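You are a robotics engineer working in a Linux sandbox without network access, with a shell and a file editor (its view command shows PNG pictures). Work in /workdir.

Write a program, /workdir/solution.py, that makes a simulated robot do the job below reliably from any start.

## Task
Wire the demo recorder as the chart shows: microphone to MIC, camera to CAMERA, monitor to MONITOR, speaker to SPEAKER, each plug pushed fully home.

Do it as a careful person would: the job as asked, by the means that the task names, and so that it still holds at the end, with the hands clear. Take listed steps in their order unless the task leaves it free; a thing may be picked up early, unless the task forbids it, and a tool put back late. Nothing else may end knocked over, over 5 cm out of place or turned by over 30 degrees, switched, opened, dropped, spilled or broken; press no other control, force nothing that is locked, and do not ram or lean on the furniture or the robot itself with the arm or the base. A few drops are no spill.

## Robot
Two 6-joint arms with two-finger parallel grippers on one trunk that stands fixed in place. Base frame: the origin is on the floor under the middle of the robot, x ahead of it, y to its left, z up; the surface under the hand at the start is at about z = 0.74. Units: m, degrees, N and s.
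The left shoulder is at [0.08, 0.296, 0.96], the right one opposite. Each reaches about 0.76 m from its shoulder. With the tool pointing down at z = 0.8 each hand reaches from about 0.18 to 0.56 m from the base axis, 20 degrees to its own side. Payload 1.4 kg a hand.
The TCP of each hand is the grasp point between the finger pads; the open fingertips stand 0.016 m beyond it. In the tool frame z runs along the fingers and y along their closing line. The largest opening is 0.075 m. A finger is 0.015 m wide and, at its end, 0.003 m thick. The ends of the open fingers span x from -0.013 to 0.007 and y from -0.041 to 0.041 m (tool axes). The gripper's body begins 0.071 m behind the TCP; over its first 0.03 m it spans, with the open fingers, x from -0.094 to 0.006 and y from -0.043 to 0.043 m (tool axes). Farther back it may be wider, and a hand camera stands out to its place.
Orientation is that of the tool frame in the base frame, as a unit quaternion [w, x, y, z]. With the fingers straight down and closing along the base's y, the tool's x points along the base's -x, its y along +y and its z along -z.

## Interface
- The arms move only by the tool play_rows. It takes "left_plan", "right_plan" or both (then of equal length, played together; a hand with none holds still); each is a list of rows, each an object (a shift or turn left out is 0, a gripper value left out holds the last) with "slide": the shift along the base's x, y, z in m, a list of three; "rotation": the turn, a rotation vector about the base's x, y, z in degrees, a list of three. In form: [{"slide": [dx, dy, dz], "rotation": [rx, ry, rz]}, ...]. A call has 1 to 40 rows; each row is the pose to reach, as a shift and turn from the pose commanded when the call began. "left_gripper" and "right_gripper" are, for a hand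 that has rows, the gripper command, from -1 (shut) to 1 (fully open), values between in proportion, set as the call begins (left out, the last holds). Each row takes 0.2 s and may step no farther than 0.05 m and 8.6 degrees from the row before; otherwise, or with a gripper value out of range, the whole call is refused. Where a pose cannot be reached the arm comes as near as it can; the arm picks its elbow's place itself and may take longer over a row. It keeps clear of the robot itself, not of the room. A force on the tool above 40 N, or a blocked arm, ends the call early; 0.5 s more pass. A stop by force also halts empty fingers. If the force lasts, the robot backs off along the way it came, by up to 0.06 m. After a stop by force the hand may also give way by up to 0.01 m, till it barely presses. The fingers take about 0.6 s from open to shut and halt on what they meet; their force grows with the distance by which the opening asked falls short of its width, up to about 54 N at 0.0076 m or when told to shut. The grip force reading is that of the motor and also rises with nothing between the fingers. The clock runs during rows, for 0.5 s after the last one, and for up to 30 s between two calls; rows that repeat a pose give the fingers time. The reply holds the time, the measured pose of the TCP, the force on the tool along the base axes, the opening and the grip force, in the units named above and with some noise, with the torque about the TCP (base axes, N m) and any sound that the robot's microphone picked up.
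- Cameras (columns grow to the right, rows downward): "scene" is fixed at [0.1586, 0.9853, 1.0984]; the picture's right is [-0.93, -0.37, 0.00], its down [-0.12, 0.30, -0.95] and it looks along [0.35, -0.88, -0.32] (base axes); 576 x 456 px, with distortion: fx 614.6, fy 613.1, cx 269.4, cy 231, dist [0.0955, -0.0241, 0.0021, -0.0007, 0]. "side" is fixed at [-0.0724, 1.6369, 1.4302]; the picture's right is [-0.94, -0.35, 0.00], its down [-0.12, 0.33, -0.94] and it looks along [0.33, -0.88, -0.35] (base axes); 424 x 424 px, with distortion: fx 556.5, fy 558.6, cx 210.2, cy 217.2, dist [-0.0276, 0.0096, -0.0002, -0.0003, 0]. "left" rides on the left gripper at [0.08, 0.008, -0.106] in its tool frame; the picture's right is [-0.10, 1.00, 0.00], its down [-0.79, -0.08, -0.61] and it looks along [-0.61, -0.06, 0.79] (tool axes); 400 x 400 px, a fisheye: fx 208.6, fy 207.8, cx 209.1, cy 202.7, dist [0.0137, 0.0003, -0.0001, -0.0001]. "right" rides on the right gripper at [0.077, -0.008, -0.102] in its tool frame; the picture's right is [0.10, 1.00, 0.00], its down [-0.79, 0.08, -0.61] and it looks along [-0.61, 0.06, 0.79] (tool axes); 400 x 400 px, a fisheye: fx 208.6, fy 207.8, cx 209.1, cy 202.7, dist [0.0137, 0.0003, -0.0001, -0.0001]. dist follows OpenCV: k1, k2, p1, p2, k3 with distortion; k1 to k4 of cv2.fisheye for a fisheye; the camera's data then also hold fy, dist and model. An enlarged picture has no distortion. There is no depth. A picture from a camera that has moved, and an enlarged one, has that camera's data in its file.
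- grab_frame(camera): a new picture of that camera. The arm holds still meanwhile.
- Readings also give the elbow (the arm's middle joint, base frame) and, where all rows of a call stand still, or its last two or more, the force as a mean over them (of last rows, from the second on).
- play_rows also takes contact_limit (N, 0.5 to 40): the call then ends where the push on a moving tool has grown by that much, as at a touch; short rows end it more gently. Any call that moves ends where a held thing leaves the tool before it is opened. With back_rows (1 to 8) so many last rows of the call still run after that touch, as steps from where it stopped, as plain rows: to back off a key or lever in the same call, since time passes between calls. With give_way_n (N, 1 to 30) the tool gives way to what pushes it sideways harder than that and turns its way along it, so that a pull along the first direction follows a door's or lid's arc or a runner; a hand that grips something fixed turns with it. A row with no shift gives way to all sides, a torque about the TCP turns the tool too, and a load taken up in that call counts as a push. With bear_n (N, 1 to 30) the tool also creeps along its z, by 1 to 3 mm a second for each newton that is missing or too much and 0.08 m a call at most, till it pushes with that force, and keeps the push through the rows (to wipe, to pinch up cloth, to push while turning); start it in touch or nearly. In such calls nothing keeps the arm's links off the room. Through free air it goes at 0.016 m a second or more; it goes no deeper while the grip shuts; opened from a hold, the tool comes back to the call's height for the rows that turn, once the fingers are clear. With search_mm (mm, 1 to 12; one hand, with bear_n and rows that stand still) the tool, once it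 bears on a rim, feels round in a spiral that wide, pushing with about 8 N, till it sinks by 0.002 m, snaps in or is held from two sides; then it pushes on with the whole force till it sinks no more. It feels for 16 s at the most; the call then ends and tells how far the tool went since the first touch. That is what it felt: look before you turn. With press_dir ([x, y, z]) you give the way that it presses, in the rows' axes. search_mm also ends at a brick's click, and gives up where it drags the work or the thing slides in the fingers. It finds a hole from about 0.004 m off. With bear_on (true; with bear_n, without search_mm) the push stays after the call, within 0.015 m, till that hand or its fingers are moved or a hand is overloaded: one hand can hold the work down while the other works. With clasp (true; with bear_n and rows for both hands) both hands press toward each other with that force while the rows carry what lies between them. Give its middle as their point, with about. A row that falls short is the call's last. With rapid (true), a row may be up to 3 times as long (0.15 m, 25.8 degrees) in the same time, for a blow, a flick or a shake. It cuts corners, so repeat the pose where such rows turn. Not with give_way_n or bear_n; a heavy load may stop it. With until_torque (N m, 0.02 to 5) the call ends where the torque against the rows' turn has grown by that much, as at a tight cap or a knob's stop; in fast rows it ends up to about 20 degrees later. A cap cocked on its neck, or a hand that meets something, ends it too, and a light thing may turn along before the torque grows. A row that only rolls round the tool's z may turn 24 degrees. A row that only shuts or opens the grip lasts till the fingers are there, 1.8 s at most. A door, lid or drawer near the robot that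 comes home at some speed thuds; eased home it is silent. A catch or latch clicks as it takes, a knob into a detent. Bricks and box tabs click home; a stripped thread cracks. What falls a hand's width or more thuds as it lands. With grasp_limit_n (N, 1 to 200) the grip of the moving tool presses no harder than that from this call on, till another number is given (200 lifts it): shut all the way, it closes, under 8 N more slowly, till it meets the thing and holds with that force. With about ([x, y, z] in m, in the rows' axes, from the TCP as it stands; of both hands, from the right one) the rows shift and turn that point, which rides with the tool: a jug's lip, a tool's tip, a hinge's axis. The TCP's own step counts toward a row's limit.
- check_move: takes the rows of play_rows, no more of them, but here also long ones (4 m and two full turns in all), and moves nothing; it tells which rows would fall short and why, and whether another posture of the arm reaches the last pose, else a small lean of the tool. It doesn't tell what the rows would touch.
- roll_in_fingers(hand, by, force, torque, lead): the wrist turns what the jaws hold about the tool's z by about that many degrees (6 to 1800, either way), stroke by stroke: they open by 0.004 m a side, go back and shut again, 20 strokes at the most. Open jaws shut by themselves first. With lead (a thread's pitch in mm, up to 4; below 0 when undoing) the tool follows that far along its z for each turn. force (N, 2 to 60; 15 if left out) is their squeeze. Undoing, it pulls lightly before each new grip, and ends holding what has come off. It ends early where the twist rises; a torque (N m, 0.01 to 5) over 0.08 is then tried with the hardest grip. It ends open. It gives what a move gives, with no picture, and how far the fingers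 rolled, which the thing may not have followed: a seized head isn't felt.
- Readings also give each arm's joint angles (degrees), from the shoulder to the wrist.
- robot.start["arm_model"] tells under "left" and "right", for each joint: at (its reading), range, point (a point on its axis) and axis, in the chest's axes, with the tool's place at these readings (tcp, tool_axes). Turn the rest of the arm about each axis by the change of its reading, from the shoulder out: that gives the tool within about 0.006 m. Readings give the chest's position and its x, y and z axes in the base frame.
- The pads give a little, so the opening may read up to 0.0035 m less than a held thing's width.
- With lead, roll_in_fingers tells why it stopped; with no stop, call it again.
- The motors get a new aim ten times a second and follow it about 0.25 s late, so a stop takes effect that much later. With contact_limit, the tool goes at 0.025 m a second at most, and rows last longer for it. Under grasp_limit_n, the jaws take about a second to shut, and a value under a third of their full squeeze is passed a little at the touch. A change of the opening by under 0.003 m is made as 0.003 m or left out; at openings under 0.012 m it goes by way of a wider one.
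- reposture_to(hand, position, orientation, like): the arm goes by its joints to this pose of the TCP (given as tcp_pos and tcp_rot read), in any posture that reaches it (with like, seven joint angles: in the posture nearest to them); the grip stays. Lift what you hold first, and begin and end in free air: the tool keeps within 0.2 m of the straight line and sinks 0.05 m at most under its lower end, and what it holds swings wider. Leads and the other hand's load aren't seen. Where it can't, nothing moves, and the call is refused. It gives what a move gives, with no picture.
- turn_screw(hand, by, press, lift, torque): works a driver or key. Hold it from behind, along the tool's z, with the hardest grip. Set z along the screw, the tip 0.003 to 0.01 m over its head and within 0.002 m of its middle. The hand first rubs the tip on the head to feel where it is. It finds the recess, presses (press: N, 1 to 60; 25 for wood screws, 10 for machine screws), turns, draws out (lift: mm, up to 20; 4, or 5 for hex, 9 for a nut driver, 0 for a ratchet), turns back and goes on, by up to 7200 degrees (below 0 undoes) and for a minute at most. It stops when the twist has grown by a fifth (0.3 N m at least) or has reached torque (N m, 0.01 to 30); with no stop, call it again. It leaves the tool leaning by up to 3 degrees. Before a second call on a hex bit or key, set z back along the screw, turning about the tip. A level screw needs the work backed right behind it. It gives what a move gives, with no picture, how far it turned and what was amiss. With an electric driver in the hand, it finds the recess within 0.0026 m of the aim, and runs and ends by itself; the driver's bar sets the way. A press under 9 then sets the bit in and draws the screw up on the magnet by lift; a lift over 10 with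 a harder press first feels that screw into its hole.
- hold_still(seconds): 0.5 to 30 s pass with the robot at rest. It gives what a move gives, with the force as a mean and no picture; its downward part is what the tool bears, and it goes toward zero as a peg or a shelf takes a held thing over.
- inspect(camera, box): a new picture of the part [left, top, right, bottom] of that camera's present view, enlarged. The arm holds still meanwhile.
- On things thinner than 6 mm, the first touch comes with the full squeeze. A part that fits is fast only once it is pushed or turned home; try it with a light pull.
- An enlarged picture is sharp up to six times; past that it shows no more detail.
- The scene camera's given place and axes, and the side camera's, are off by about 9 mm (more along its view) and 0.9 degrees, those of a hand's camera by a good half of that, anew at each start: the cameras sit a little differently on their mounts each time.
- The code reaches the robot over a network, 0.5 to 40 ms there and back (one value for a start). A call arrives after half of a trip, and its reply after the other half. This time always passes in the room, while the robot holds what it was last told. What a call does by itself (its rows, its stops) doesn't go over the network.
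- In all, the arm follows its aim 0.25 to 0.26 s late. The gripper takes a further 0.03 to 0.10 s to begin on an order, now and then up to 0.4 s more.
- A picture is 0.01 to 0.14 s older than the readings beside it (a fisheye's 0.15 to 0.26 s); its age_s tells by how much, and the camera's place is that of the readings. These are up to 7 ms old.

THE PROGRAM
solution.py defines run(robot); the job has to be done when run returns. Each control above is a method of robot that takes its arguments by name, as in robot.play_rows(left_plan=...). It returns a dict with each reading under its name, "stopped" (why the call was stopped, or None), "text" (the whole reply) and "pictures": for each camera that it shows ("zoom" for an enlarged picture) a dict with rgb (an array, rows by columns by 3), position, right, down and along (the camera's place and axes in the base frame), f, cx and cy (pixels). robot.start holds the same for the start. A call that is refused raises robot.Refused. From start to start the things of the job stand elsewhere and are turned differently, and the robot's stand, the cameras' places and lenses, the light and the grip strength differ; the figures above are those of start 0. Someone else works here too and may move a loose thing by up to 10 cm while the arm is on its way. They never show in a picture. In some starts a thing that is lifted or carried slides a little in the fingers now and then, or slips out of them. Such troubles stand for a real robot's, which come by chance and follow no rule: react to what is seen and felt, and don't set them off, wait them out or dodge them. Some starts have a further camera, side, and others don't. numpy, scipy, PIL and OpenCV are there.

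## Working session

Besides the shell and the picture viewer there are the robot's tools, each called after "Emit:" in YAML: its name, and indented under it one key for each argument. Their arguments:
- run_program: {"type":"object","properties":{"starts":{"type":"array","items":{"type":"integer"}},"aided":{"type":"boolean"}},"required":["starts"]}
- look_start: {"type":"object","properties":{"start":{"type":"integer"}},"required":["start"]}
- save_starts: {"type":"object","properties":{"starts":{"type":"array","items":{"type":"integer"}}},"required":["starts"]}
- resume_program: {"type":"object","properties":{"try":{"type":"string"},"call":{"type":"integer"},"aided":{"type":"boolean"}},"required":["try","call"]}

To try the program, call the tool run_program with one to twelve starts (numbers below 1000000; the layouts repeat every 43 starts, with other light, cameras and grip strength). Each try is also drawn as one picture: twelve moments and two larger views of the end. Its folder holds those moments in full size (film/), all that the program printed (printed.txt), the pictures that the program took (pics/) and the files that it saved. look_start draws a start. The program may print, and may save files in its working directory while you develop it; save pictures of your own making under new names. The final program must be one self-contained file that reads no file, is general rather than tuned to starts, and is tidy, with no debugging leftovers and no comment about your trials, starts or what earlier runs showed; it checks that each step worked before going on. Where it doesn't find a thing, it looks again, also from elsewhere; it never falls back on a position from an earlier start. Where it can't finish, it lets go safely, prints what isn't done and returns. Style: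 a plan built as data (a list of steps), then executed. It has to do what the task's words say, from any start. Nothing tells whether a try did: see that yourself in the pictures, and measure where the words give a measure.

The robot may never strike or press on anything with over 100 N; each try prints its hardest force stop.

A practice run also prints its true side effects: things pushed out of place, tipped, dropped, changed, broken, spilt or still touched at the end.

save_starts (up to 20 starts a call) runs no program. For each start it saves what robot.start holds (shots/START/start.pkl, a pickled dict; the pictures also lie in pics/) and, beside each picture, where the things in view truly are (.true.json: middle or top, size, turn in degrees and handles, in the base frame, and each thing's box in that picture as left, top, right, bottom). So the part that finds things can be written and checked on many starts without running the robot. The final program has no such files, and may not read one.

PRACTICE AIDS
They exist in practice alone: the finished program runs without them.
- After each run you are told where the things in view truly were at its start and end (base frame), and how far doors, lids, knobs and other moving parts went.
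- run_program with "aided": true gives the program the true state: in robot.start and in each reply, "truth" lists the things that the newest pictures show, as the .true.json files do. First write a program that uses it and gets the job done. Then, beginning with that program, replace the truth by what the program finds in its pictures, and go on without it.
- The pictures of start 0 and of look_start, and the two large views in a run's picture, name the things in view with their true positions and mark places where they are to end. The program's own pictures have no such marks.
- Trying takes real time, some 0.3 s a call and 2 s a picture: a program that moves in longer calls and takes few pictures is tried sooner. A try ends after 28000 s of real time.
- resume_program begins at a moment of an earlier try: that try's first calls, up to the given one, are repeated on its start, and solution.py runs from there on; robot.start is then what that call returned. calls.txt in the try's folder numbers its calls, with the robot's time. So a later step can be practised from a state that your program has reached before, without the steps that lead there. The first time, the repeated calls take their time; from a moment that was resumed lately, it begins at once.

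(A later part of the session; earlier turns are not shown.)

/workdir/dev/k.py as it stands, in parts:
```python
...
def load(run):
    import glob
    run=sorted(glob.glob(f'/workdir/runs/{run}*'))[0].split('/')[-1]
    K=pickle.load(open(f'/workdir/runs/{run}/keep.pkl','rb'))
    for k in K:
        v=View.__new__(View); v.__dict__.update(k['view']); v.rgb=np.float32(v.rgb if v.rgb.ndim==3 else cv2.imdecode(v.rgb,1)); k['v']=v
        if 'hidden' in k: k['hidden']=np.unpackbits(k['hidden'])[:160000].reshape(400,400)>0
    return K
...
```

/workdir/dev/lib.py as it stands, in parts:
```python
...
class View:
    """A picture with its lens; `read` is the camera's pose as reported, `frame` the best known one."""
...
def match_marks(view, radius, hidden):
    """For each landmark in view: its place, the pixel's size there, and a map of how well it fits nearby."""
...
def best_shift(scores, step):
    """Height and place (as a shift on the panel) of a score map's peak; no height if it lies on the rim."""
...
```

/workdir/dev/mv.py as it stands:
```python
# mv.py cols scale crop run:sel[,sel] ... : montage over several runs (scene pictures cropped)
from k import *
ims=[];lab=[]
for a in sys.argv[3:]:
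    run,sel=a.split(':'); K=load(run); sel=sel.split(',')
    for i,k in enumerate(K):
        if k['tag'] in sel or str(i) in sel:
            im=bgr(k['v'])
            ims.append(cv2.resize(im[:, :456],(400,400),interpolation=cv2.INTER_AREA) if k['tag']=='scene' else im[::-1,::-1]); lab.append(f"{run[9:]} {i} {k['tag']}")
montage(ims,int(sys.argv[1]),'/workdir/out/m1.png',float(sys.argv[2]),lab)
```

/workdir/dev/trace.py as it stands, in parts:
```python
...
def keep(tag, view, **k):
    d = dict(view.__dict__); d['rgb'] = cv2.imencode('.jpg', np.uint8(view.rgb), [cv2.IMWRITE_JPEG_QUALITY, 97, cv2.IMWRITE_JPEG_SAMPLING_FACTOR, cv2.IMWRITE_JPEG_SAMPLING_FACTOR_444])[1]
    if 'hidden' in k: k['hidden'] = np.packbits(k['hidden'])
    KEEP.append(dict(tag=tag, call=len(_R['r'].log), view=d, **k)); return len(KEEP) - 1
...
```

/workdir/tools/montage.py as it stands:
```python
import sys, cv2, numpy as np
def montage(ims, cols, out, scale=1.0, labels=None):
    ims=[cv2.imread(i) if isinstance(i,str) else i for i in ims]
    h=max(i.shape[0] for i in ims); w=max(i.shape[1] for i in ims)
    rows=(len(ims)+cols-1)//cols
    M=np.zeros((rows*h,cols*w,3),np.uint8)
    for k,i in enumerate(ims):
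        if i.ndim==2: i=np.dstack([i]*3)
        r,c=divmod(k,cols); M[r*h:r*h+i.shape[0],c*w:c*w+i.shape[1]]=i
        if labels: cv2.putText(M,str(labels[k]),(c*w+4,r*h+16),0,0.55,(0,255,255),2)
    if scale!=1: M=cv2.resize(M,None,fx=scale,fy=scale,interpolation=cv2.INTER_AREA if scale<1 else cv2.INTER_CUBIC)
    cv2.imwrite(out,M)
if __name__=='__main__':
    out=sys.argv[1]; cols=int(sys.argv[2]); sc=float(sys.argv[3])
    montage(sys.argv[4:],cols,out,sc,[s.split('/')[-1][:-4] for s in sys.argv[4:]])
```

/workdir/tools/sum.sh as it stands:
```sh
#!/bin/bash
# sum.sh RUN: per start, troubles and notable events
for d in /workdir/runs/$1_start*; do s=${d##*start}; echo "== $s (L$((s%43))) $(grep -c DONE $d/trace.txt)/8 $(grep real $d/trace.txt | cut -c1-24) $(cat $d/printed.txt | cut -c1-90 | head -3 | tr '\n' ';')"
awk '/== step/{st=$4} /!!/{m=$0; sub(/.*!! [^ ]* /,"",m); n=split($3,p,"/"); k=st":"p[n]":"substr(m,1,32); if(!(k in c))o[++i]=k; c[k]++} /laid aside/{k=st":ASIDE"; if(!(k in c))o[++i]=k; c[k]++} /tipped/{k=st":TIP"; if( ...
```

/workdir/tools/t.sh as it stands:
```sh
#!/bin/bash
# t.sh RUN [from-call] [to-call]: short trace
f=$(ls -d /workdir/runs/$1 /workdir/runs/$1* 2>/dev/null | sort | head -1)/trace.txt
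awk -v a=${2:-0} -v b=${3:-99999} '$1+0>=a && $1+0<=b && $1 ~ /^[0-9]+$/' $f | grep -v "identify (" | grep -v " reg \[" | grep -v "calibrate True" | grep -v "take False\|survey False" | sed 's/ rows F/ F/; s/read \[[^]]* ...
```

Emit:
run_program:
  starts: [44,89,48,49,52,56,61,108,109,70,120,123]

```text
start 44: the program ran to its end; ended at 867 s after 585 calls; force stops 1, the hardest at 40 N; side effects: none; picture: runs/036_start44/film.png
truly, at the start (base frame, m): red microphone lead middle [0.579, 0.354, 0.744]; red microphone plug middle [0.433, 0.368, 0.747], turned 74.0 degrees; red microphone plug middle [0.71, 0.29, 0.747], turned -106.0 degrees; grey video lead middle [0.497, 0.518, 0.743]; grey video plug middle [0.361, 0.517, 0.746], turned 80.0 degrees; grey video plug middle [0.624, 0.469, 0.746], turned -100.0 degrees; black video lead middle [0.449, -0.433, 0.743]; black video plug middle [0.314, -0.442, 0.746], turned 105.0 degrees; black video plug middle [0.572, -0.375, 0.746], turned -75.0 degrees; green speaker lead middle [0.538, -0.357, 0.743]; green speaker plug middle [0.414, -0.306, 0.746], turned 76.0 degrees; green speaker plug middle [0.678, -0.373, 0.746], turned -104.0 degrees
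truly, at the end (base frame, m): red microphone lead middle [0.369, 0.202, 0.764]; red microphone plug middle [0.444, 0.119, 0.78], turned -90.0 degrees; red microphone plug middle [0.443, 0.29, 0.78], turned -90.0 degrees; grey video lead middle [0.36, 0.13, 0.766]; grey video plug middle [0.433, 0.063, 0.78], turned -92.0 degrees; grey video plug middle [0.433, 0.201, 0.78], turned -90.0 degrees; black video lead middle [0.361, -0.06, 0.764]; black video plug middle [0.433, 0.006, 0.78], turned -88.0 degrees; black video plug middle [0.433, -0.131, 0.78], turned -91.0 degrees; green speaker lead middle [0.372, -0.13, 0.77]; green speaker plug middle [0.436, -0.049, 0.78], turned -90.0 degrees; green speaker plug middle [0.436, -0.225, 0.78], turned -90.0 degrees

start 89: the program ran to its end; ended at 802 s after 537 calls; force stops 0; side effects: none; picture: runs/036_start89/film.png
truly, at the start (base frame, m): red microphone lead middle [0.463, 0.396, 0.744]; red microphone plug middle [0.324, 0.348, 0.747], turned 99.0 degrees; red microphone plug middle [0.609, 0.394, 0.747], turned -81.0 degrees; grey video lead middle [0.595, 0.43, 0.744]; grey video plug middle [0.464, 0.393, 0.746], turned 95.0 degrees; grey video plug middle [0.73, 0.417, 0.746], turned -85.0 degrees; black video lead middle [0.619, -0.366, 0.743]; black video plug middle [0.487, -0.401, 0.746], turned 116.0 degrees; black video plug middle [0.728, -0.286, 0.746], turned -64.0 degrees; green speaker lead middle [0.569, -0.302, 0.743]; green speaker plug middle [0.433, -0.325, 0.746], turned 110.0 degrees; green speaker plug middle [0.688, -0.231, 0.746], turned -70.0 degrees
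truly, at the end (base frame, m): red microphone lead middle [0.369, 0.202, 0.763]; red microphone plug middle [0.444, 0.119, 0.78], turned -90.0 degrees; red microphone plug middle [0.443, 0.29, 0.78], turned -90.0 degrees; grey video lead middle [0.363, 0.131, 0.763]; grey video plug middle [0.433, 0.064, 0.78], turned -92.0 degrees; grey video plug middle [0.433, 0.201, 0.781], turned -90.0 degrees; black video lead middle [0.361, -0.059, 0.766]; black video plug middle [0.433, 0.006, 0.78], turned -89.0 degrees; black video plug middle [0.433, -0.131, 0.78], turned -91.0 degrees; green speaker lead middle [0.369, -0.135, 0.768]; green speaker plug middle [0.436, -0.049, 0.78], turned -90.0 degrees; green speaker plug middle [0.436, -0.225, 0.78], turned -90.0 degrees

start 48: the program ran to its end; ended at 840 s after 554 calls; force stops 0; side effects: none; picture: runs/036_start48/film.png
truly, at the start (base frame, m): red microphone lead middle [0.549, 0.308, 0.744]; red microphone plug middle [0.406, 0.286, 0.747], turned 89.0 degrees; red microphone plug middle [0.694, 0.281, 0.747], turned -91.0 degrees; grey video lead middle [0.454, 0.362, 0.743]; grey video plug middle [0.321, 0.337, 0.746], turned 90.0 degrees; grey video plug middle [0.587, 0.336, 0.746], turned -90.0 degrees; black video lead middle [0.594, -0.448, 0.744]; black video plug middle [0.46, -0.426, 0.746], turned 90.0 degrees; black video plug middle [0.726, -0.416, 0.746], turned -88.0 degrees; green speaker lead middle [0.472, -0.444, 0.743]; green speaker plug middle [0.336, -0.419, 0.746], turned 90.0 degrees; green speaker plug middle [0.608, -0.419, 0.746], turned -90.0 degrees
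truly, at the end (base frame, m): red microphone lead middle [0.369, 0.1, 0.765]; red microphone plug middle [0.444, 0.019, 0.78], turned -90.0 degrees; red microphone plug middle [0.443, 0.19, 0.78], turned -90.0 degrees; grey video lead middle [0.361, 0.029, 0.765]; grey video plug middle [0.433, -0.036, 0.78], turned -91.0 degrees; grey video plug middle [0.433, 0.101, 0.78], turned -90.0 degrees; black video lead middle [0.361, -0.16, 0.766]; black video plug middle [0.433, -0.094, 0.78], turned -89.0 degrees; black video plug middle [0.433, -0.231, 0.78], turned -90.0 degrees; green speaker lead middle [0.369, -0.235, 0.769]; green speaker plug middle [0.436, -0.149, 0.78], turned -89.0 degrees; green speaker plug middle [0.435, -0.325, 0.78], turned -89.0 degrees

start 49: the program ran to its end; ended at 786 s after 524 calls; force stops 0; side effects: none; picture: runs/036_start49/film.png
truly, at the start (base frame, m): red microphone lead middle [0.498, 0.334, 0.744]; red microphone plug middle [0.352, 0.326, 0.747], turned 83.0 degrees; red microphone plug middle [0.638, 0.291, 0.747], turned -97.0 degrees; grey video lead middle [0.548, 0.418, 0.743]; grey video plug middle [0.413, 0.402, 0.746], turned 86.0 degrees; grey video plug middle [0.68, 0.382, 0.746], turned -94.0 degrees; black video lead middle [0.587, -0.439, 0.743]; black video plug middle [0.469, -0.371, 0.746], turned 71.0 degrees; black video plug middle [0.722, -0.458, 0.746], turned -109.0 degrees; green speaker lead middle [0.499, -0.368, 0.743]; green speaker plug middle [0.364, -0.344, 0.746], turned 91.0 degrees; green speaker plug middle [0.636, -0.339, 0.746], turned -89.0 degrees
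truly, at the end (base frame, m): red microphone lead middle [0.369, 0.152, 0.764]; red microphone plug middle [0.444, 0.069, 0.78], turned -90.0 degrees; red microphone plug middle [0.444, 0.24, 0.78], turned -90.0 degrees; grey video lead middle [0.36, 0.08, 0.768]; grey video plug middle [0.433, 0.013, 0.78], turned -91.0 degrees; grey video plug middle [0.433, 0.151, 0.78], turned -90.0 degrees; black video lead middle [0.361, -0.109, 0.766]; black video plug middle [0.433, -0.043, 0.78], turned -89.0 degrees; black video plug middle [0.433, -0.181, 0.78], turned -90.0 degrees; green speaker lead middle [0.37, -0.184, 0.77]; green speaker plug middle [0.436, -0.099, 0.78], turned -89.0 degrees; green speaker plug middle [0.436, -0.275, 0.78], turned -89.0 degrees

start 52: the program ran to its end; ended at 776 s after 527 calls; force stops 0; side effects: none; picture: runs/036_start52/film.png
truly, at the start (base frame, m): red microphone lead middle [0.589, 0.347, 0.744]; red microphone plug middle [0.449, 0.305, 0.747], turned 97.0 degrees; red microphone plug middle [0.734, 0.339, 0.747], turned -83.0 degrees; grey video lead middle [0.502, 0.409, 0.743]; grey video plug middle [0.373, 0.368, 0.746], turned 97.0 degrees; grey video plug middle [0.638, 0.399, 0.746], turned -83.0 degrees; black video lead middle [0.554, -0.441, 0.743]; black video plug middle [0.421, -0.413, 0.746], turned 89.0 degrees; black video plug middle [0.688, -0.419, 0.746], turned -91.0 degrees; green speaker lead middle [0.423, -0.403, 0.745]; green speaker plug middle [0.297, -0.349, 0.746], turned 77.0 degrees; green speaker plug middle [0.562, -0.407, 0.746], turned -103.0 degrees
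truly, at the end (base frame, m): red microphone lead middle [0.369, 0.102, 0.765]; red microphone plug middle [0.444, 0.019, 0.78], turned -90.0 degrees; red microphone plug middle [0.443, 0.19, 0.78], turned -89.0 degrees; grey video lead middle [0.36, 0.029, 0.77]; grey video plug middle [0.433, -0.037, 0.78], turned -90.0 degrees; grey video plug middle [0.433, 0.101, 0.781], turned -90.0 degrees; black video lead middle [0.361, -0.16, 0.766]; black video plug middle [0.433, -0.094, 0.78], turned -88.0 degrees; black video plug middle [0.433, -0.231, 0.78], turned -90.0 degrees; green speaker lead middle [0.369, -0.234, 0.77]; green speaker plug middle [0.436, -0.149, 0.78], turned -89.0 degrees; green speaker plug middle [0.436, -0.325, 0.78], turned -89.0 degrees

start 56: the program ran to its end; ended at 751 s after 502 calls; force stops 0; side effects: none; picture: runs/036_start56/film.png
truly, at the start (base frame, m): red microphone lead middle [0.472, 0.414, 0.744]; red microphone plug middle [0.328, 0.389, 0.747], turned 90.0 degrees; red microphone plug middle [0.616, 0.389, 0.747], turned -90.0 degrees; grey video lead middle [0.498, 0.51, 0.743]; grey video plug middle [0.379, 0.446, 0.746], turned 107.0 degrees; grey video plug middle [0.633, 0.526, 0.746], turned -73.0 degrees; black video lead middle [0.56, -0.333, 0.745]; black video plug middle [0.43, -0.294, 0.746], turned 86.0 degrees; black video plug middle [0.695, -0.323, 0.746], turned -96.0 degrees; green speaker lead middle [0.455, -0.32, 0.743]; green speaker plug middle [0.326, -0.272, 0.746], turned 80.0 degrees; green speaker plug middle [0.593, -0.318, 0.746], turned -101.0 degrees
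truly, at the end (base frame, m): red microphone lead middle [0.369, 0.202, 0.765]; red microphone plug middle [0.444, 0.119, 0.78], turned -90.0 degrees; red microphone plug middle [0.444, 0.29, 0.78], turned -90.0 degrees; grey video lead middle [0.361, 0.13, 0.767]; grey video plug middle [0.433, 0.063, 0.78], turned -90.0 degrees; grey video plug middle [0.433, 0.201, 0.78], turned -90.0 degrees; black video lead middle [0.361, -0.059, 0.766]; black video plug middle [0.433, 0.007, 0.78], turned -90.0 degrees; black video plug middle [0.433, -0.131, 0.78], turned -90.0 degrees; green speaker lead middle [0.369, -0.135, 0.769]; green speaker plug middle [0.436, -0.049, 0.78], turned -89.0 degrees; green speaker plug middle [0.436, -0.225, 0.78], turned -89.0 degrees

start 61: the program ran to its end; ended at 737 s after 500 calls; force stops 0; side effects: none; picture: runs/036_start61/film.png
truly, at the start (base frame, m): red microphone lead middle [0.485, 0.447, 0.744]; red microphone plug middle [0.343, 0.413, 0.747], turned 93.0 degrees; red microphone plug middle [0.63, 0.429, 0.747], turned -87.0 degrees; grey video lead middle [0.567, 0.381, 0.743]; grey video plug middle [0.432, 0.364, 0.746], turned 86.0 degrees; grey video plug middle [0.698, 0.346, 0.746], turned -94.0 degrees; black video lead middle [0.568, -0.331, 0.744]; black video plug middle [0.439, -0.29, 0.746], turned 83.0 degrees; black video plug middle [0.704, -0.321, 0.746], turned -97.0 degrees; green speaker lead middle [0.426, -0.28, 0.743]; green speaker plug middle [0.31, -0.205, 0.746], turned 68.0 degrees; green speaker plug middle [0.562, -0.307, 0.746], turned -112.0 degrees
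truly, at the end (base frame, m): red microphone lead middle [0.369, 0.202, 0.765]; red microphone plug middle [0.444, 0.119, 0.78], turned -90.0 degrees; red microphone plug middle [0.444, 0.29, 0.78], turned -90.0 degrees; grey video lead middle [0.36, 0.13, 0.767]; grey video plug middle [0.433, 0.063, 0.78], turned -91.0 degrees; grey video plug middle [0.433, 0.201, 0.781], turned -90.0 degrees; black video lead middle [0.361, -0.059, 0.766]; black video plug middle [0.433, 0.007, 0.78], turned -89.0 degrees; black video plug middle [0.433, -0.131, 0.78], turned -91.0 degrees; green speaker lead middle [0.369, -0.135, 0.769]; green speaker plug middle [0.436, -0.049, 0.78], turned -89.0 degrees; green speaker plug middle [0.436, -0.225, 0.78], turned -90.0 degrees

start 108: the program ran to its end; ended at 909 s after 590 calls; force stops 0; side effects: none; picture: runs/036_start108/film.png
truly, at the start (base frame, m): red microphone lead middle [0.535, 0.367, 0.745]; red microphone plug middle [0.395, 0.321, 0.747], turned 98.0 degrees; red microphone plug middle [0.681, 0.361, 0.747], turned -82.0 degrees; grey video lead middle [0.478, 0.368, 0.743]; grey video plug middle [0.345, 0.396, 0.746], turned 67.0 degrees; grey video plug middle [0.591, 0.293, 0.746], turned -113.0 degrees; black video lead middle [0.601, -0.456, 0.749]; black video plug middle [0.465, -0.461, 0.746], turned 102.0 degrees; black video plug middle [0.726, -0.405, 0.746], turned -78.0 degrees; green speaker lead middle [0.517, -0.439, 0.743]; green speaker plug middle [0.395, -0.374, 0.746], turned 73.0 degrees; green speaker plug middle [0.655, -0.455, 0.746], turned -107.0 degrees
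truly, at the end (base frame, m): red microphone lead middle [0.37, 0.152, 0.764]; red microphone plug middle [0.444, 0.069, 0.78], turned -90.0 degrees; red microphone plug middle [0.444, 0.24, 0.78], turned -90.0 degrees; grey video lead middle [0.362, 0.08, 0.763]; grey video plug middle [0.433, 0.013, 0.78], turned -91.0 degrees; grey video plug middle [0.433, 0.151, 0.781], turned -90.0 degrees; black video lead middle [0.363, -0.113, 0.762]; black video plug middle [0.433, -0.043, 0.78], turned -89.0 degrees; black video plug middle [0.433, -0.181, 0.78], turned -89.0 degrees; green speaker lead middle [0.369, -0.185, 0.769]; green speaker plug middle [0.436, -0.099, 0.78], turned -89.0 degrees; green speaker plug middle [0.436, -0.275, 0.78], turned -89.0 degrees

start 109: the program ran to its end; ended at 820 s after 544 calls; force stops 0; side effects: none; picture: runs/036_start109/film.png
truly, at the start (base frame, m): red microphone lead middle [0.643, 0.354, 0.744]; red microphone plug middle [0.5, 0.32, 0.747], turned 94.0 degrees; red microphone plug middle [0.788, 0.337, 0.747], turned -86.0 degrees; grey video lead middle [0.516, 0.376, 0.744]; grey video plug middle [0.385, 0.34, 0.746], turned 94.0 degrees; grey video plug middle [0.651, 0.361, 0.746], turned -86.0 degrees; black video lead middle [0.591, -0.55, 0.743]; black video plug middle [0.458, -0.526, 0.746], turned 90.0 degrees; black video plug middle [0.725, -0.524, 0.746], turned -90.0 degrees; green speaker lead middle [0.572, -0.374, 0.743]; green speaker plug middle [0.435, -0.387, 0.746], turned 106.0 degrees; green speaker plug middle [0.696, -0.312, 0.746], turned -74.0 degrees
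truly, at the end (base frame, m): red microphone lead middle [0.42, 0.102, 0.764]; red microphone plug middle [0.494, 0.019, 0.78], turned -90.0 degrees; red microphone plug middle [0.494, 0.19, 0.78], turned -90.0 degrees; grey video lead middle [0.413, 0.03, 0.763]; grey video plug middle [0.483, -0.036, 0.78], turned -92.0 degrees; grey video plug middle [0.483, 0.101, 0.781], turned -90.0 degrees; black video lead middle [0.414, -0.162, 0.761]; black video plug middle [0.483, -0.093, 0.78], turned -89.0 degrees; black video plug middle [0.483, -0.231, 0.781], turned -90.0 degrees; green speaker lead middle [0.42, -0.235, 0.768]; green speaker plug middle [0.486, -0.149, 0.78], turned -89.0 degrees; green speaker plug middle [0.486, -0.325, 0.781], turned -89.0 degrees

start 70: the program ran to its end; ended at 729 s after 487 calls; force stops 0; side effects: none; picture: runs/036_start70/film.png
truly, at the start (base frame, m): red microphone lead middle [0.562, 0.409, 0.746]; red microphone plug middle [0.429, 0.354, 0.747], turned 102.0 degrees; red microphone plug middle [0.711, 0.413, 0.747], turned -78.0 degrees; grey video lead middle [0.649, 0.379, 0.743]; grey video plug middle [0.513, 0.385, 0.746], turned 76.0 degrees; grey video plug middle [0.773, 0.322, 0.746], turned -104.0 degrees; black video lead middle [0.487, -0.425, 0.743]; black video plug middle [0.359, -0.38, 0.746], turned 81.0 degrees; black video plug middle [0.623, -0.42, 0.746], turned -99.0 degrees; green speaker lead middle [0.53, -0.316, 0.743]; green speaker plug middle [0.417, -0.237, 0.746], turned 65.0 degrees; green speaker plug middle [0.664, -0.35, 0.746], turned -115.0 degrees
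truly, at the end (base frame, m): red microphone lead middle [0.42, 0.198, 0.766]; red microphone plug middle [0.494, 0.119, 0.78], turned -90.0 degrees; red microphone plug middle [0.494, 0.29, 0.78], turned -90.0 degrees; grey video lead middle [0.41, 0.13, 0.768]; grey video plug middle [0.483, 0.063, 0.78], turned -91.0 degrees; grey video plug middle [0.483, 0.201, 0.781], turned -90.0 degrees; black video lead middle [0.411, -0.059, 0.765]; black video plug middle [0.483, 0.006, 0.78], turned -89.0 degrees; black video plug middle [0.483, -0.131, 0.78], turned -91.0 degrees; green speaker lead middle [0.419, -0.135, 0.768]; green speaker plug middle [0.486, -0.049, 0.78], turned -89.0 degrees; green speaker plug middle [0.485, -0.225, 0.78], turned -89.0 degrees

start 120: the program ran to its end; ended at 930 s after 613 calls; force stops 2, the hardest at 40 N; side effects: none; picture: runs/036_start120/film.png
truly, at the start (base frame, m): red microphone lead middle [0.51, 0.411, 0.749]; red microphone plug middle [0.38, 0.345, 0.747], turned 107.0 degrees; red microphone plug middle [0.655, 0.43, 0.747], turned -73.0 degrees; grey video lead middle [0.587, 0.48, 0.743]; grey video plug middle [0.467, 0.414, 0.746], turned 108.0 degrees; grey video plug middle [0.722, 0.496, 0.746], turned -72.0 degrees; black video lead middle [0.607, -0.283, 0.748]; black video plug middle [0.474, -0.251, 0.746], turned 87.0 degrees; black video plug middle [0.741, -0.264, 0.746], turned -93.0 degrees; green speaker lead middle [0.5, -0.327, 0.743]; green speaker plug middle [0.365, -0.297, 0.746], turned 88.0 degrees; green speaker plug middle [0.637, -0.307, 0.746], turned -92.0 degrees
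truly, at the end (base frame, m): red microphone lead middle [0.419, 0.252, 0.764]; red microphone plug middle [0.493, 0.169, 0.78], turned -90.0 degrees; red microphone plug middle [0.494, 0.34, 0.78], turned -90.0 degrees; grey video lead middle [0.41, 0.18, 0.768]; grey video plug middle [0.483, 0.113, 0.78], turned -91.0 degrees; grey video plug middle [0.483, 0.251, 0.781], turned -90.0 degrees; black video lead middle [0.411, -0.01, 0.766]; black video plug middle [0.483, 0.057, 0.78], turned -90.0 degrees; black video plug middle [0.483, -0.081, 0.78], turned -90.0 degrees; green speaker lead middle [0.419, -0.084, 0.77]; green speaker plug middle [0.486, 0.001, 0.78], turned -89.0 degrees; green speaker plug middle [0.486, -0.175, 0.78], turned -90.0 degrees

start 123: the program ran to its end; ended at 849 s after 596 calls; force stops 6, the hardest at 40 N; side effects: none; picture: runs/036_start123/film.png
truly, at the start (base frame, m): red microphone lead middle [0.591, 0.556, 0.744]; red microphone plug middle [0.446, 0.541, 0.747], turned 86.0 degrees; red microphone plug middle [0.731, 0.517, 0.747], turned -96.0 degrees; grey video lead middle [0.469, 0.523, 0.75]; grey video plug middle [0.362, 0.44, 0.746], turned 117.0 degrees; grey video plug middle [0.6, 0.561, 0.746], turned -63.0 degrees; black video lead middle [0.493, -0.321, 0.743]; black video plug middle [0.358, -0.329, 0.746], turned 104.0 degrees; black video plug middle [0.616, -0.263, 0.746], turned -76.0 degrees; green speaker lead middle [0.47, -0.258, 0.743]; green speaker plug middle [0.333, -0.247, 0.746], turned 96.0 degrees; green speaker plug middle [0.603, -0.219, 0.746], turned -84.0 degrees
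truly, at the end (base frame, m): red microphone lead middle [0.37, 0.302, 0.762]; red microphone plug middle [0.444, 0.219, 0.78], turned -90.0 degrees; red microphone plug middle [0.444, 0.39, 0.78], turned -90.0 degrees; grey video lead middle [0.363, 0.23, 0.762]; grey video plug middle [0.433, 0.163, 0.78], turned -91.0 degrees; grey video plug middle [0.433, 0.301, 0.78], turned -90.0 degrees; black video lead middle [0.361, 0.041, 0.765]; black video plug middle [0.433, 0.107, 0.78], turned -89.0 degrees; black video plug middle [0.433, -0.031, 0.78], turned -91.0 degrees; green speaker lead middle [0.369, -0.035, 0.768]; green speaker plug middle [0.436, 0.051, 0.78], turned -89.0 degrees; green speaker plug middle [0.436, -0.125, 0.78], turned -90.0 degrees
```

```bash
cd /workdir; tools/sum.sh 036 | sed 's/push:the \(left\|right\) arm was stopped: stopp*e*/stop/g; s/real.*cpu//' | cut -c1-330
```

```text
== 108 (L22) 8/8  590  48  
MIC:ASIDE; camera:turn; MONITOR:ASIDE; SPEAKER:stop; 
== 109 (L23) 8/8  544  45  
MIC:ASIDE; camera:turn; MONITOR:ASIDE; speaker:stop x3; 
== 120 (L34) 8/8  613  50  
MONITOR:ASIDE x3; SPEAKER:stop x3; SPEAKER:let_go:the plug is not home; speaker:turn; 
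== 123 (L37) 8/8  596  45  
MIC:ASIDE; microphone:stop x2; MONITOR:let_go:the plug is not home x2; MONITOR:go:the way is not free; MONITOR:stop x6; monitor:turn; 
== 44 (L1) 8/8  585  48  
microphone:stop; MONITOR:ASIDE x3; SPEAKER:stop x3; SPEAKER:let_go:the plug is not home; 
== 48 (L5) 8/8  554  45  
MIC:ASIDE; camera:turn; MONITOR:ASIDE; 
== 49 (L6) 8/8  524  41  
microphone:stop x2; camera:turn; MONITOR:ASIDE; SPEAKER:stop; speaker:turn; 
== 52 (L9) 8/8  527  41  
camera:turn; MONITOR:ASIDE; SPEAKER:stop x2; 
== 56 (L13) 8/8  502  39  
MONITOR:ASIDE; speaker:turn; 
== 61 (L18) 8/8  500  41  
MONITOR:ASIDE; speaker:stop; 
== 70 (L27) 8/8  487  37  
microphone:stop x2; monitor:turn; 
== 89 (L3) 8/8  537  43  
MIC:ASIDE; camera:stop; monitor:turn; 
```

```bash
cd /workdir && f() { tools/t.sh $1 | awk -v a="== step $2" '$0~a{p=1;next} /== step/{p=0} p' | grep -v "spot#\|fit#\|in the way\|crossed" | sed 's/from \[.*//; s/ w [0-9.]*//; s/.play_rows. //; s/connect.attempt.//' | awk '/ hold /{q=1} q' | cut -c1-95; }; f 036_start44 SPEAKER | grep -v '!!.*push ' | head -34; echo; f 036_start123 MONITOR | head -30
```

```text
 461 hold (8.3 0.5 2.0 | -1.1 -3.6 0.2)
 468 touch (0.3 -84.0 50.1 | 0.1 0.5 -0.5) F 4 f [-7. -1. 1.] 
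 469 hold (8.1 0.5 2.1 | -1.4 -3.8 0.3)
 476 touch (3.6 -83.7 41.8 | -0.0 0.1 -0.2) F 4 f [-8. -3. 2.] 
 478 press_home (4.2 -83.9 42.0 | 0.3 0.1 -0.3) F 4 f [-11. -3. 2.]
 480 press_home (5.0 -84.1 42.0 | 0.6 0.2 -0.5) F 7 f [-14. -4. 3.]
 482 press_home (7.4 -83.8 41.6 | 0.4 0.1 -0.1) F 11 f [-17. -3. 3.]
 484 press_home (7.3 -83.8 41.5 | 0.4 0.2 -0.2) F 11 f [-19. -4. 3.]
 486 press_home (7.8 -83.5 41.5 | 0.2 0.1 0.0) F 15 f [-22. -3. 2.]
 488 press_home (8.3 -83.7 41.2 | 0.1 0.3 -0.1) F 18 f [-27. -3. 2.]
 490 press_home (8.2 -83.9 41.5 | 0.1 0.2 -0.2) F 20 f [-29. -3. 3.]
 492 press_home (8.7 -83.7 41.4 | 0.1 0.3 -0.1) F 25 f [-11. 4. 1.]
 494 press_home (8.8 -83.7 41.4 | 0.1 0.3 -0.1) F 29 f [-13. 2. -1.]
 495 stopped in row 6 (right hand): the arm was blocked; 
 496 press_home (9.5 -83.9 41.5 | 0.0 0.3 -0.2) 
 497 stopped in row 9 (right hand): the force on the tool passed its limit at 40 N (the reading
 498 press_home (9.4 -83.6 41.1 | 0.1 1.3 -0.9) 
 499 stopped in row 9 (right hand): the arm was blocked; 
 500 press_home (9.3 -83.8 40.6 | 0.3 1.2 -0.8) 
 506 in socket (-20.4 -84.1 40.2 | 0.4 -0.5 0.0)
 506 !! insert/let_go the plug is not home
 506 recover
 513 in socket (-20.6 -84.1 40.2 | 0.5 -0.4 -0.1)
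 520 push_again (7.1 -83.8 39.4 | 0.4 0.3 -0.2) 
 522 press_home (7.3 -83.6 39.1 | -0.1 0.2 0.1) F 4 f [-8. -4. 2.]
 524 press_home (7.5 -83.8 39.1 | -0.1 0.2 -0.0) F 7 f [-14. -3. 2.]
 526 press_home (7.5 -83.5 39.2 | 0.0 0.3 -0.0) F 11 f [-17. -5. 2.]
 528 press_home (8.5 -83.9 39.2 | -0.1 0.2 -0.2) F 15 f [-20. -4. 2.]
 530 press_home (8.8 -83.4 39.2 | 0.1 0.3 -0.2) F 18 f [-20. 0. -3.]
 532 press_home (9.1 -83.4 39.3 | 0.1 0.2 -0.0) F 20 f [-21. 0. -3.]
 533 heard: snap
 534 press_home (13.0 -83.9 39.4 | -0.3 -0.1 0.4) F 25 f [-10. 2. -2.]
 540 in socket (-15.3 -83.7 40.1 | -0.3 -1.0 0.0)
 540 DONE SPEAKER

 326 hold (8.8 -0.2 -1.4 | -0.1 -2.3 -0.2)
 333 touch (2.0 -28.8 51.3 | 0.2 0.2 -0.2) F 4 f [-10. -6. 1.] 
 334 hold (7.0 -0.3 -0.6 | -0.3 -2.8 -0.3)
 341 touch (1.6 -28.1 40.9 | 0.2 0.1 -0.2) F 4 f [-11. -9. 0.] 
 343 press_home (2.0 -28.3 40.9 | 0.1 0.2 -0.4) F 4 f [-12. -9. 2.]
 345 press_home (3.4 -28.0 41.3 | 0.2 0.2 -0.3) F 7 f [-14. -8. 1.]
 347 press_home (3.5 -27.9 41.2 | 0.3 0.2 -0.4) F 7 f [-12. -3. 4.]
 349 press_home (3.8 -27.7 41.0 | 0.5 0.1 -0.3) F 11 f [-18. -7. -0.]
 350 heard: snap
 351 press_home (8.9 -27.7 41.0 | -0.3 -0.0 0.2) F 15 f [-23. -11. 0.]
 356 reg#132 seen_in_socket False [ 0. 0. 0. 0. -0. 0.]
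 357 in socket (-22.0 -25.0 39.9 | -0.1 -2.2 -1.5)
 357 !! insert/let_go the plug is not home
 357 recover
 360 !! connect/recover/go the way is not free
 363 in socket (-15.3 -26.8 39.9 | 0.6 0.1 1.5)
 370 push_again (9.3 -26.6 39.0 | 0.4 0.1 -0.1) 
 372 press_home (9.4 -27.0 39.0 | 0.5 0.4 -0.1) F 4 f [-11. -8. 0.]
 374 press_home (9.4 -26.7 39.1 | 0.4 0.6 -0.2) F 7 f [-15. -8. 1.]
 376 press_home (9.6 -26.7 39.1 | 0.4 0.6 -0.1) F 11 f [-6. 9. -1.]
 378 press_home (9.8 -26.7 38.9 | 0.3 0.6 -0.1) F 15 f [-15. 0. -3.]
 380 press_home (9.6 -26.9 39.0 | 0.3 0.5 -0.0) F 18 f [-15. 5. -3.]
 382 press_home (9.4 -27.0 39.2 | 0.3 0.5 0.1) F 20 f [-16. 7. -2.]
 384 press_home (9.3 -27.1 38.8 | 0.3 0.5 0.1) F 25 f [-12. 4. -0.]
 385 stopped in row 5 (right hand): the force on the tool passed its limit at 40 N (the reading
 385 !! push_again/press_home/push  stopped in row 5 (right hand): the force on the tool passed
 386 press_home (9.6 -26.9 38.8 | 0.3 0.6 -0.1) 
 387 stopped in row 8 (right hand): the force on the tool passed its limit at 40 N (the reading
 387 !! push_again/press_home/push  stopped in row 8 (right hand): the force on the tool passed
 388 press_home (9.4 -27.1 39.0 | 0.2 0.8 -0.5) 
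```

```bash
cd /workdir && tools/t.sh 036_start123 351 450 | grep -v "press_home\|stopped in" | cut -c1-120 | head -24; python3 dev/mv.py 3 1.0 036_start123:132,133,136 >/dev/null
```

```text
 356 reg#132 seen_in_socket False [ 0. 0. 0. 0. -0. 0.]
 357 fit#133 seen_in_socket (-22.0 -25.0 39.9 | -0.1 -2.2 -1.5) q 0.93 rel (-6.0 3.0 -0.1 | -0.1 -2.2 -1.5)
 357 fit#134 seen_in_socket (-22.4 -25.0 39.8 | -0.0 -0.0 -1.3) q 0.93 rel (-0.4 3.0 -0.2 | -0.0 -0.0 -1.3)
 357 in socket (-22.0 -25.0 39.9 | -0.1 -2.2 -1.5)
 357 !! connect/attempt/insert/let_go the plug is not home
 357 recover w 75.0
 360 !! connect/recover/go the way is not free
 363 fit#136 seen_in_socket (-15.3 -26.8 39.9 | 0.6 0.1 1.5) q 0.94 rel (0.7 1.2 -0.1 | 0.6 0.1 1.5)
 363 fit#137 seen_in_socket (-15.5 -26.8 40.0 | 0.5 0.2 1.3) q 0.91 rel (6.5 1.2 -0.0 | 0.5 0.2 1.3)
 363 in socket (-15.3 -26.8 39.9 | 0.6 0.1 1.5)
 370 push_again (9.3 -26.6 39.0 | 0.4 0.1 -0.1) 
 397 reg#138 seen_in_socket False [0. 0. 0. 0. 0. 0.]
 398 fit#139 seen_in_socket (-19.4 -25.0 39.8 | 0.1 -0.8 -1.0) q 0.94 rel (-3.4 3.0 -0.2 | 0.1 -0.8 -1.0)
 398 fit#140 seen_in_socket (-19.9 -25.0 40.0 | 0.3 1.0 0.9) q 0.90 rel (2.1 3.0 -0.0 | 0.3 1.0 0.9)
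 398 in socket (-19.4 -25.0 39.8 | 0.1 -0.8 -1.0)
 398 !! connect/attempt/push_again/let_go the plug is not home
 398 recover w 75.0
 405 fit#142 seen_in_socket (-15.4 -26.6 39.8 | 0.5 -0.5 -0.5) q 0.96 rel (0.6 1.4 -0.2 | 0.5 -0.5 -0.5)
 405 fit#143 seen_in_socket (-15.5 -26.6 39.9 | 0.5 -0.3 -0.5) q 0.96 rel (6.5 1.4 -0.1 | 0.5 -0.3 -0.5)
 405 in socket (-15.4 -26.6 39.8 | 0.5 -0.5 -0.5)
 412 push_again (10.9 -26.9 41.0 | 0.3 -0.2 -0.2) 
 440 fit#144 seen_in_socket (-15.3 -26.8 39.9 | 0.8 0.4 1.2) q 0.91 rel (0.7 1.2 -0.1 | 0.8 0.4 1.2)
 440 fit#145 seen_in_socket (-15.9 -26.8 40.0 | 0.6 -0.1 -1.1) q 0.86 rel (6.1 1.2 -0.0 | 0.6 -0.1 -1.1)
 440 in socket (-15.3 -26.8 39.9 | 0.8 0.4 1.2)
```

View /workdir/out/m1.png

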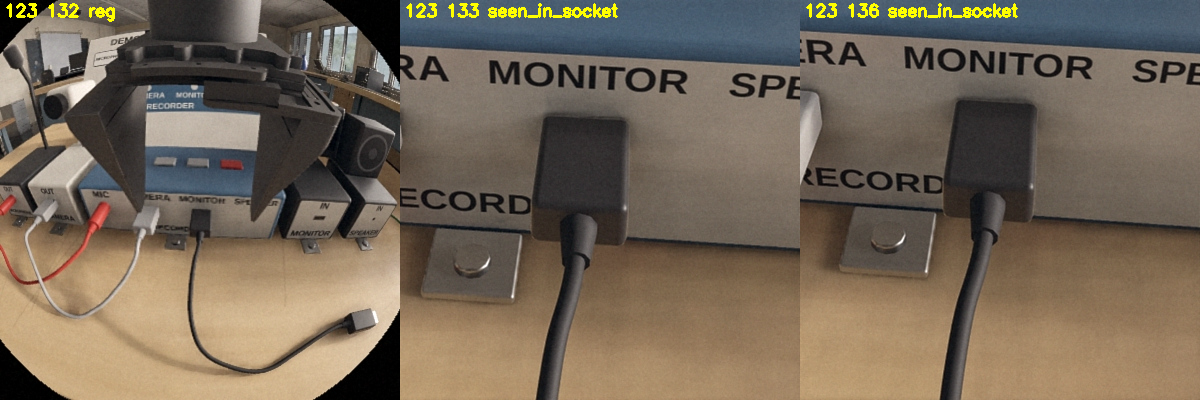

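```bash
cd /workdir/dev && python3 - <<'EOF'
from k import *
K=pickle.load(open('/workdir/runs/036_start123/keep.pkl','rb')); k=K[132]
v=View.__new__(View); v.__dict__.update(k['view']); v.rgb=np.float32(cv2.imdecode(v.rgb,1)); h=np.unpackbits(k['hidden'])[:160000].reshape(400,400)>0
for r in (0.007,0.015):
  print(r,[(int(p[1]*1000),int(p[2]*1000),'%.2f'%s,(sh[1:]*1000).round(1).tolist()) for p,g,st,sc in match_marks(v,r,h) for s,sh in [best_shift(sc,st)] if s>0.6])
log=pickle.load(open('/workdir/runs/036_start123/log.pkl','rb'))
for i in (340,350,352,353,354,357,359,360): print(i,log[i][0],log[i][2].get('right_joint angles'),log[i][2].get('right_force'),log[i][2].get('left_tcp_pos'))
EOF
grep -c "False" ../runs/036_*/trace.txt | tr '\n' ' '; grep -h "reg#.*False" ../runs/03[36]_*/trace.txt | awk '{print $3}' | sort | uniq -c
```

```text
0.007 [(16, 57, '0.78', [5.2, -5.9]), (-15, 57, '0.86', [3.0, -5.7]), (-39, 57, '0.82', [1.1, -5.5]), (-259, 13, '0.69', [5.5, -6.3])]
0.015 [(255, 57, '0.65', [11.1, 3.7]), (275, 13, '0.91', [11.6, -10.4]), (255, 13, '0.94', [5.9, -10.6]), (234, 13, '0.67', [-5.5, -13.1]), (84, 57, '0.86', [10.7, -6.2]), (16, 57, '0.78', [5.2, -5.9]), (-15, 57, '0.86', [3.0, -5.7]), (-39, 57, '0.82', [1.1, -5.5]), (21, 13, '0.66', [-2.6, -8.6]), (0, 13, '0.85', [3.5, -8.8]), (-165, 57, '0.93', [-7.4, -4.4]), (-145, 13, '0.91', [-5.9, -7.5]), (-165, 13, '0.90', [-7.6, -7.6]), (-185, 13, '0.85', [-8.7, -7.3]), (-259, 57, '0.89', [-13.0, -3.6]), (-238, 13, '0.87', [-11.7, -6.8]), (-259, 13, '0.81', [-13.0, -6.7]), (-279, 13, '0.86', [-14.2, -6.4]), (28, 40, '0.70', [-10.4, 11.8]), (-28, 40, '0.67', [4.2, 12.0]), (-166, 40, '0.98', [-7.4, -5.9]), (-260, 40, '0.97', [-13.3, -5.2])]
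340 grab_frame None None None
350 grab_frame None None None
352 play_rows [50.4, 63.8, 0.0, 50.5, 50.3, 111.9, 46.9] [-2.0, -1.8, 0.4] [0.3017, 0.4869, 0.9694]
353 play_rows [52.2, 57.8, 0.0, 51.7, 56.8, 112.6, 48.8] [2.1, 2.6, -2.2] [0.3017, 0.4869, 0.9695]
354 play_rows [50.6, 69.2, 0.0, 24.4, 80.9, 100.5, 50.1] [-4.5, -5.7, 0.1] [0.3017, 0.4869, 0.9695]
357 grab_frame None None None
359 play_rows [50.7, 69.3, 0.0, 22.1, 81.4, 100.5, 50.2] [-2.7, -4.7, -0.2] [0.3017, 0.4869, 0.9696]
360 play_rows [50.6, 68.0, 0.0, 26.9, 79.7, 100.4, 49.7] [2.2, 4.3, -0.2] [0.3017, 0.487, 0.9696]
../runs/036_start108/trace.txt:15 ../runs/036_start109/trace.txt:13 ../runs/036_start120/trace.txt:8 ../runs/036_start123/trace.txt:9 ../runs/036_start44/trace.txt:19 ../runs/036_start48/trace.txt:12 ../runs/036_start49/trace.txt:10 ../runs/036_start52/trace.txt:10 ../runs/036_start56/trace.txt:13 ../runs/036_start61/trace.txt:6 ../runs/036_start70/trace.txt:7 ../runs/036_start89/trace.txt:11      54 crossed
      6 find_devices
      2 seen_in_socket
     55 survey
     31 take
```

```bash
cd /workdir && grep -n "register(" src/*.py | cut -c1-110
```

```text
src/c_arm.py:142:    def register(self, views, search=0.005, least=4):
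src/c_arm.py:170:        seen = self.register([self.look()], search)
src/e_job.py:91:                if arm.register([view], 0.08, 8):
src/e_job.py:109:            sights += arm.register([arm.look()], 0.03)
src/e_job.py:140:        arm.register([view])
src/e_job.py:189:        arm.register([arm.look()])
src/e_job.py:237:        arm.register([arm.look()])
src/e_job.py:371:                arm.register([arm.look()], 0.007)
src/e_job.py:474:            arm.register([arm.look()], 0.007)
src/e_job.py:489:            arm.register([arm.look()])
```

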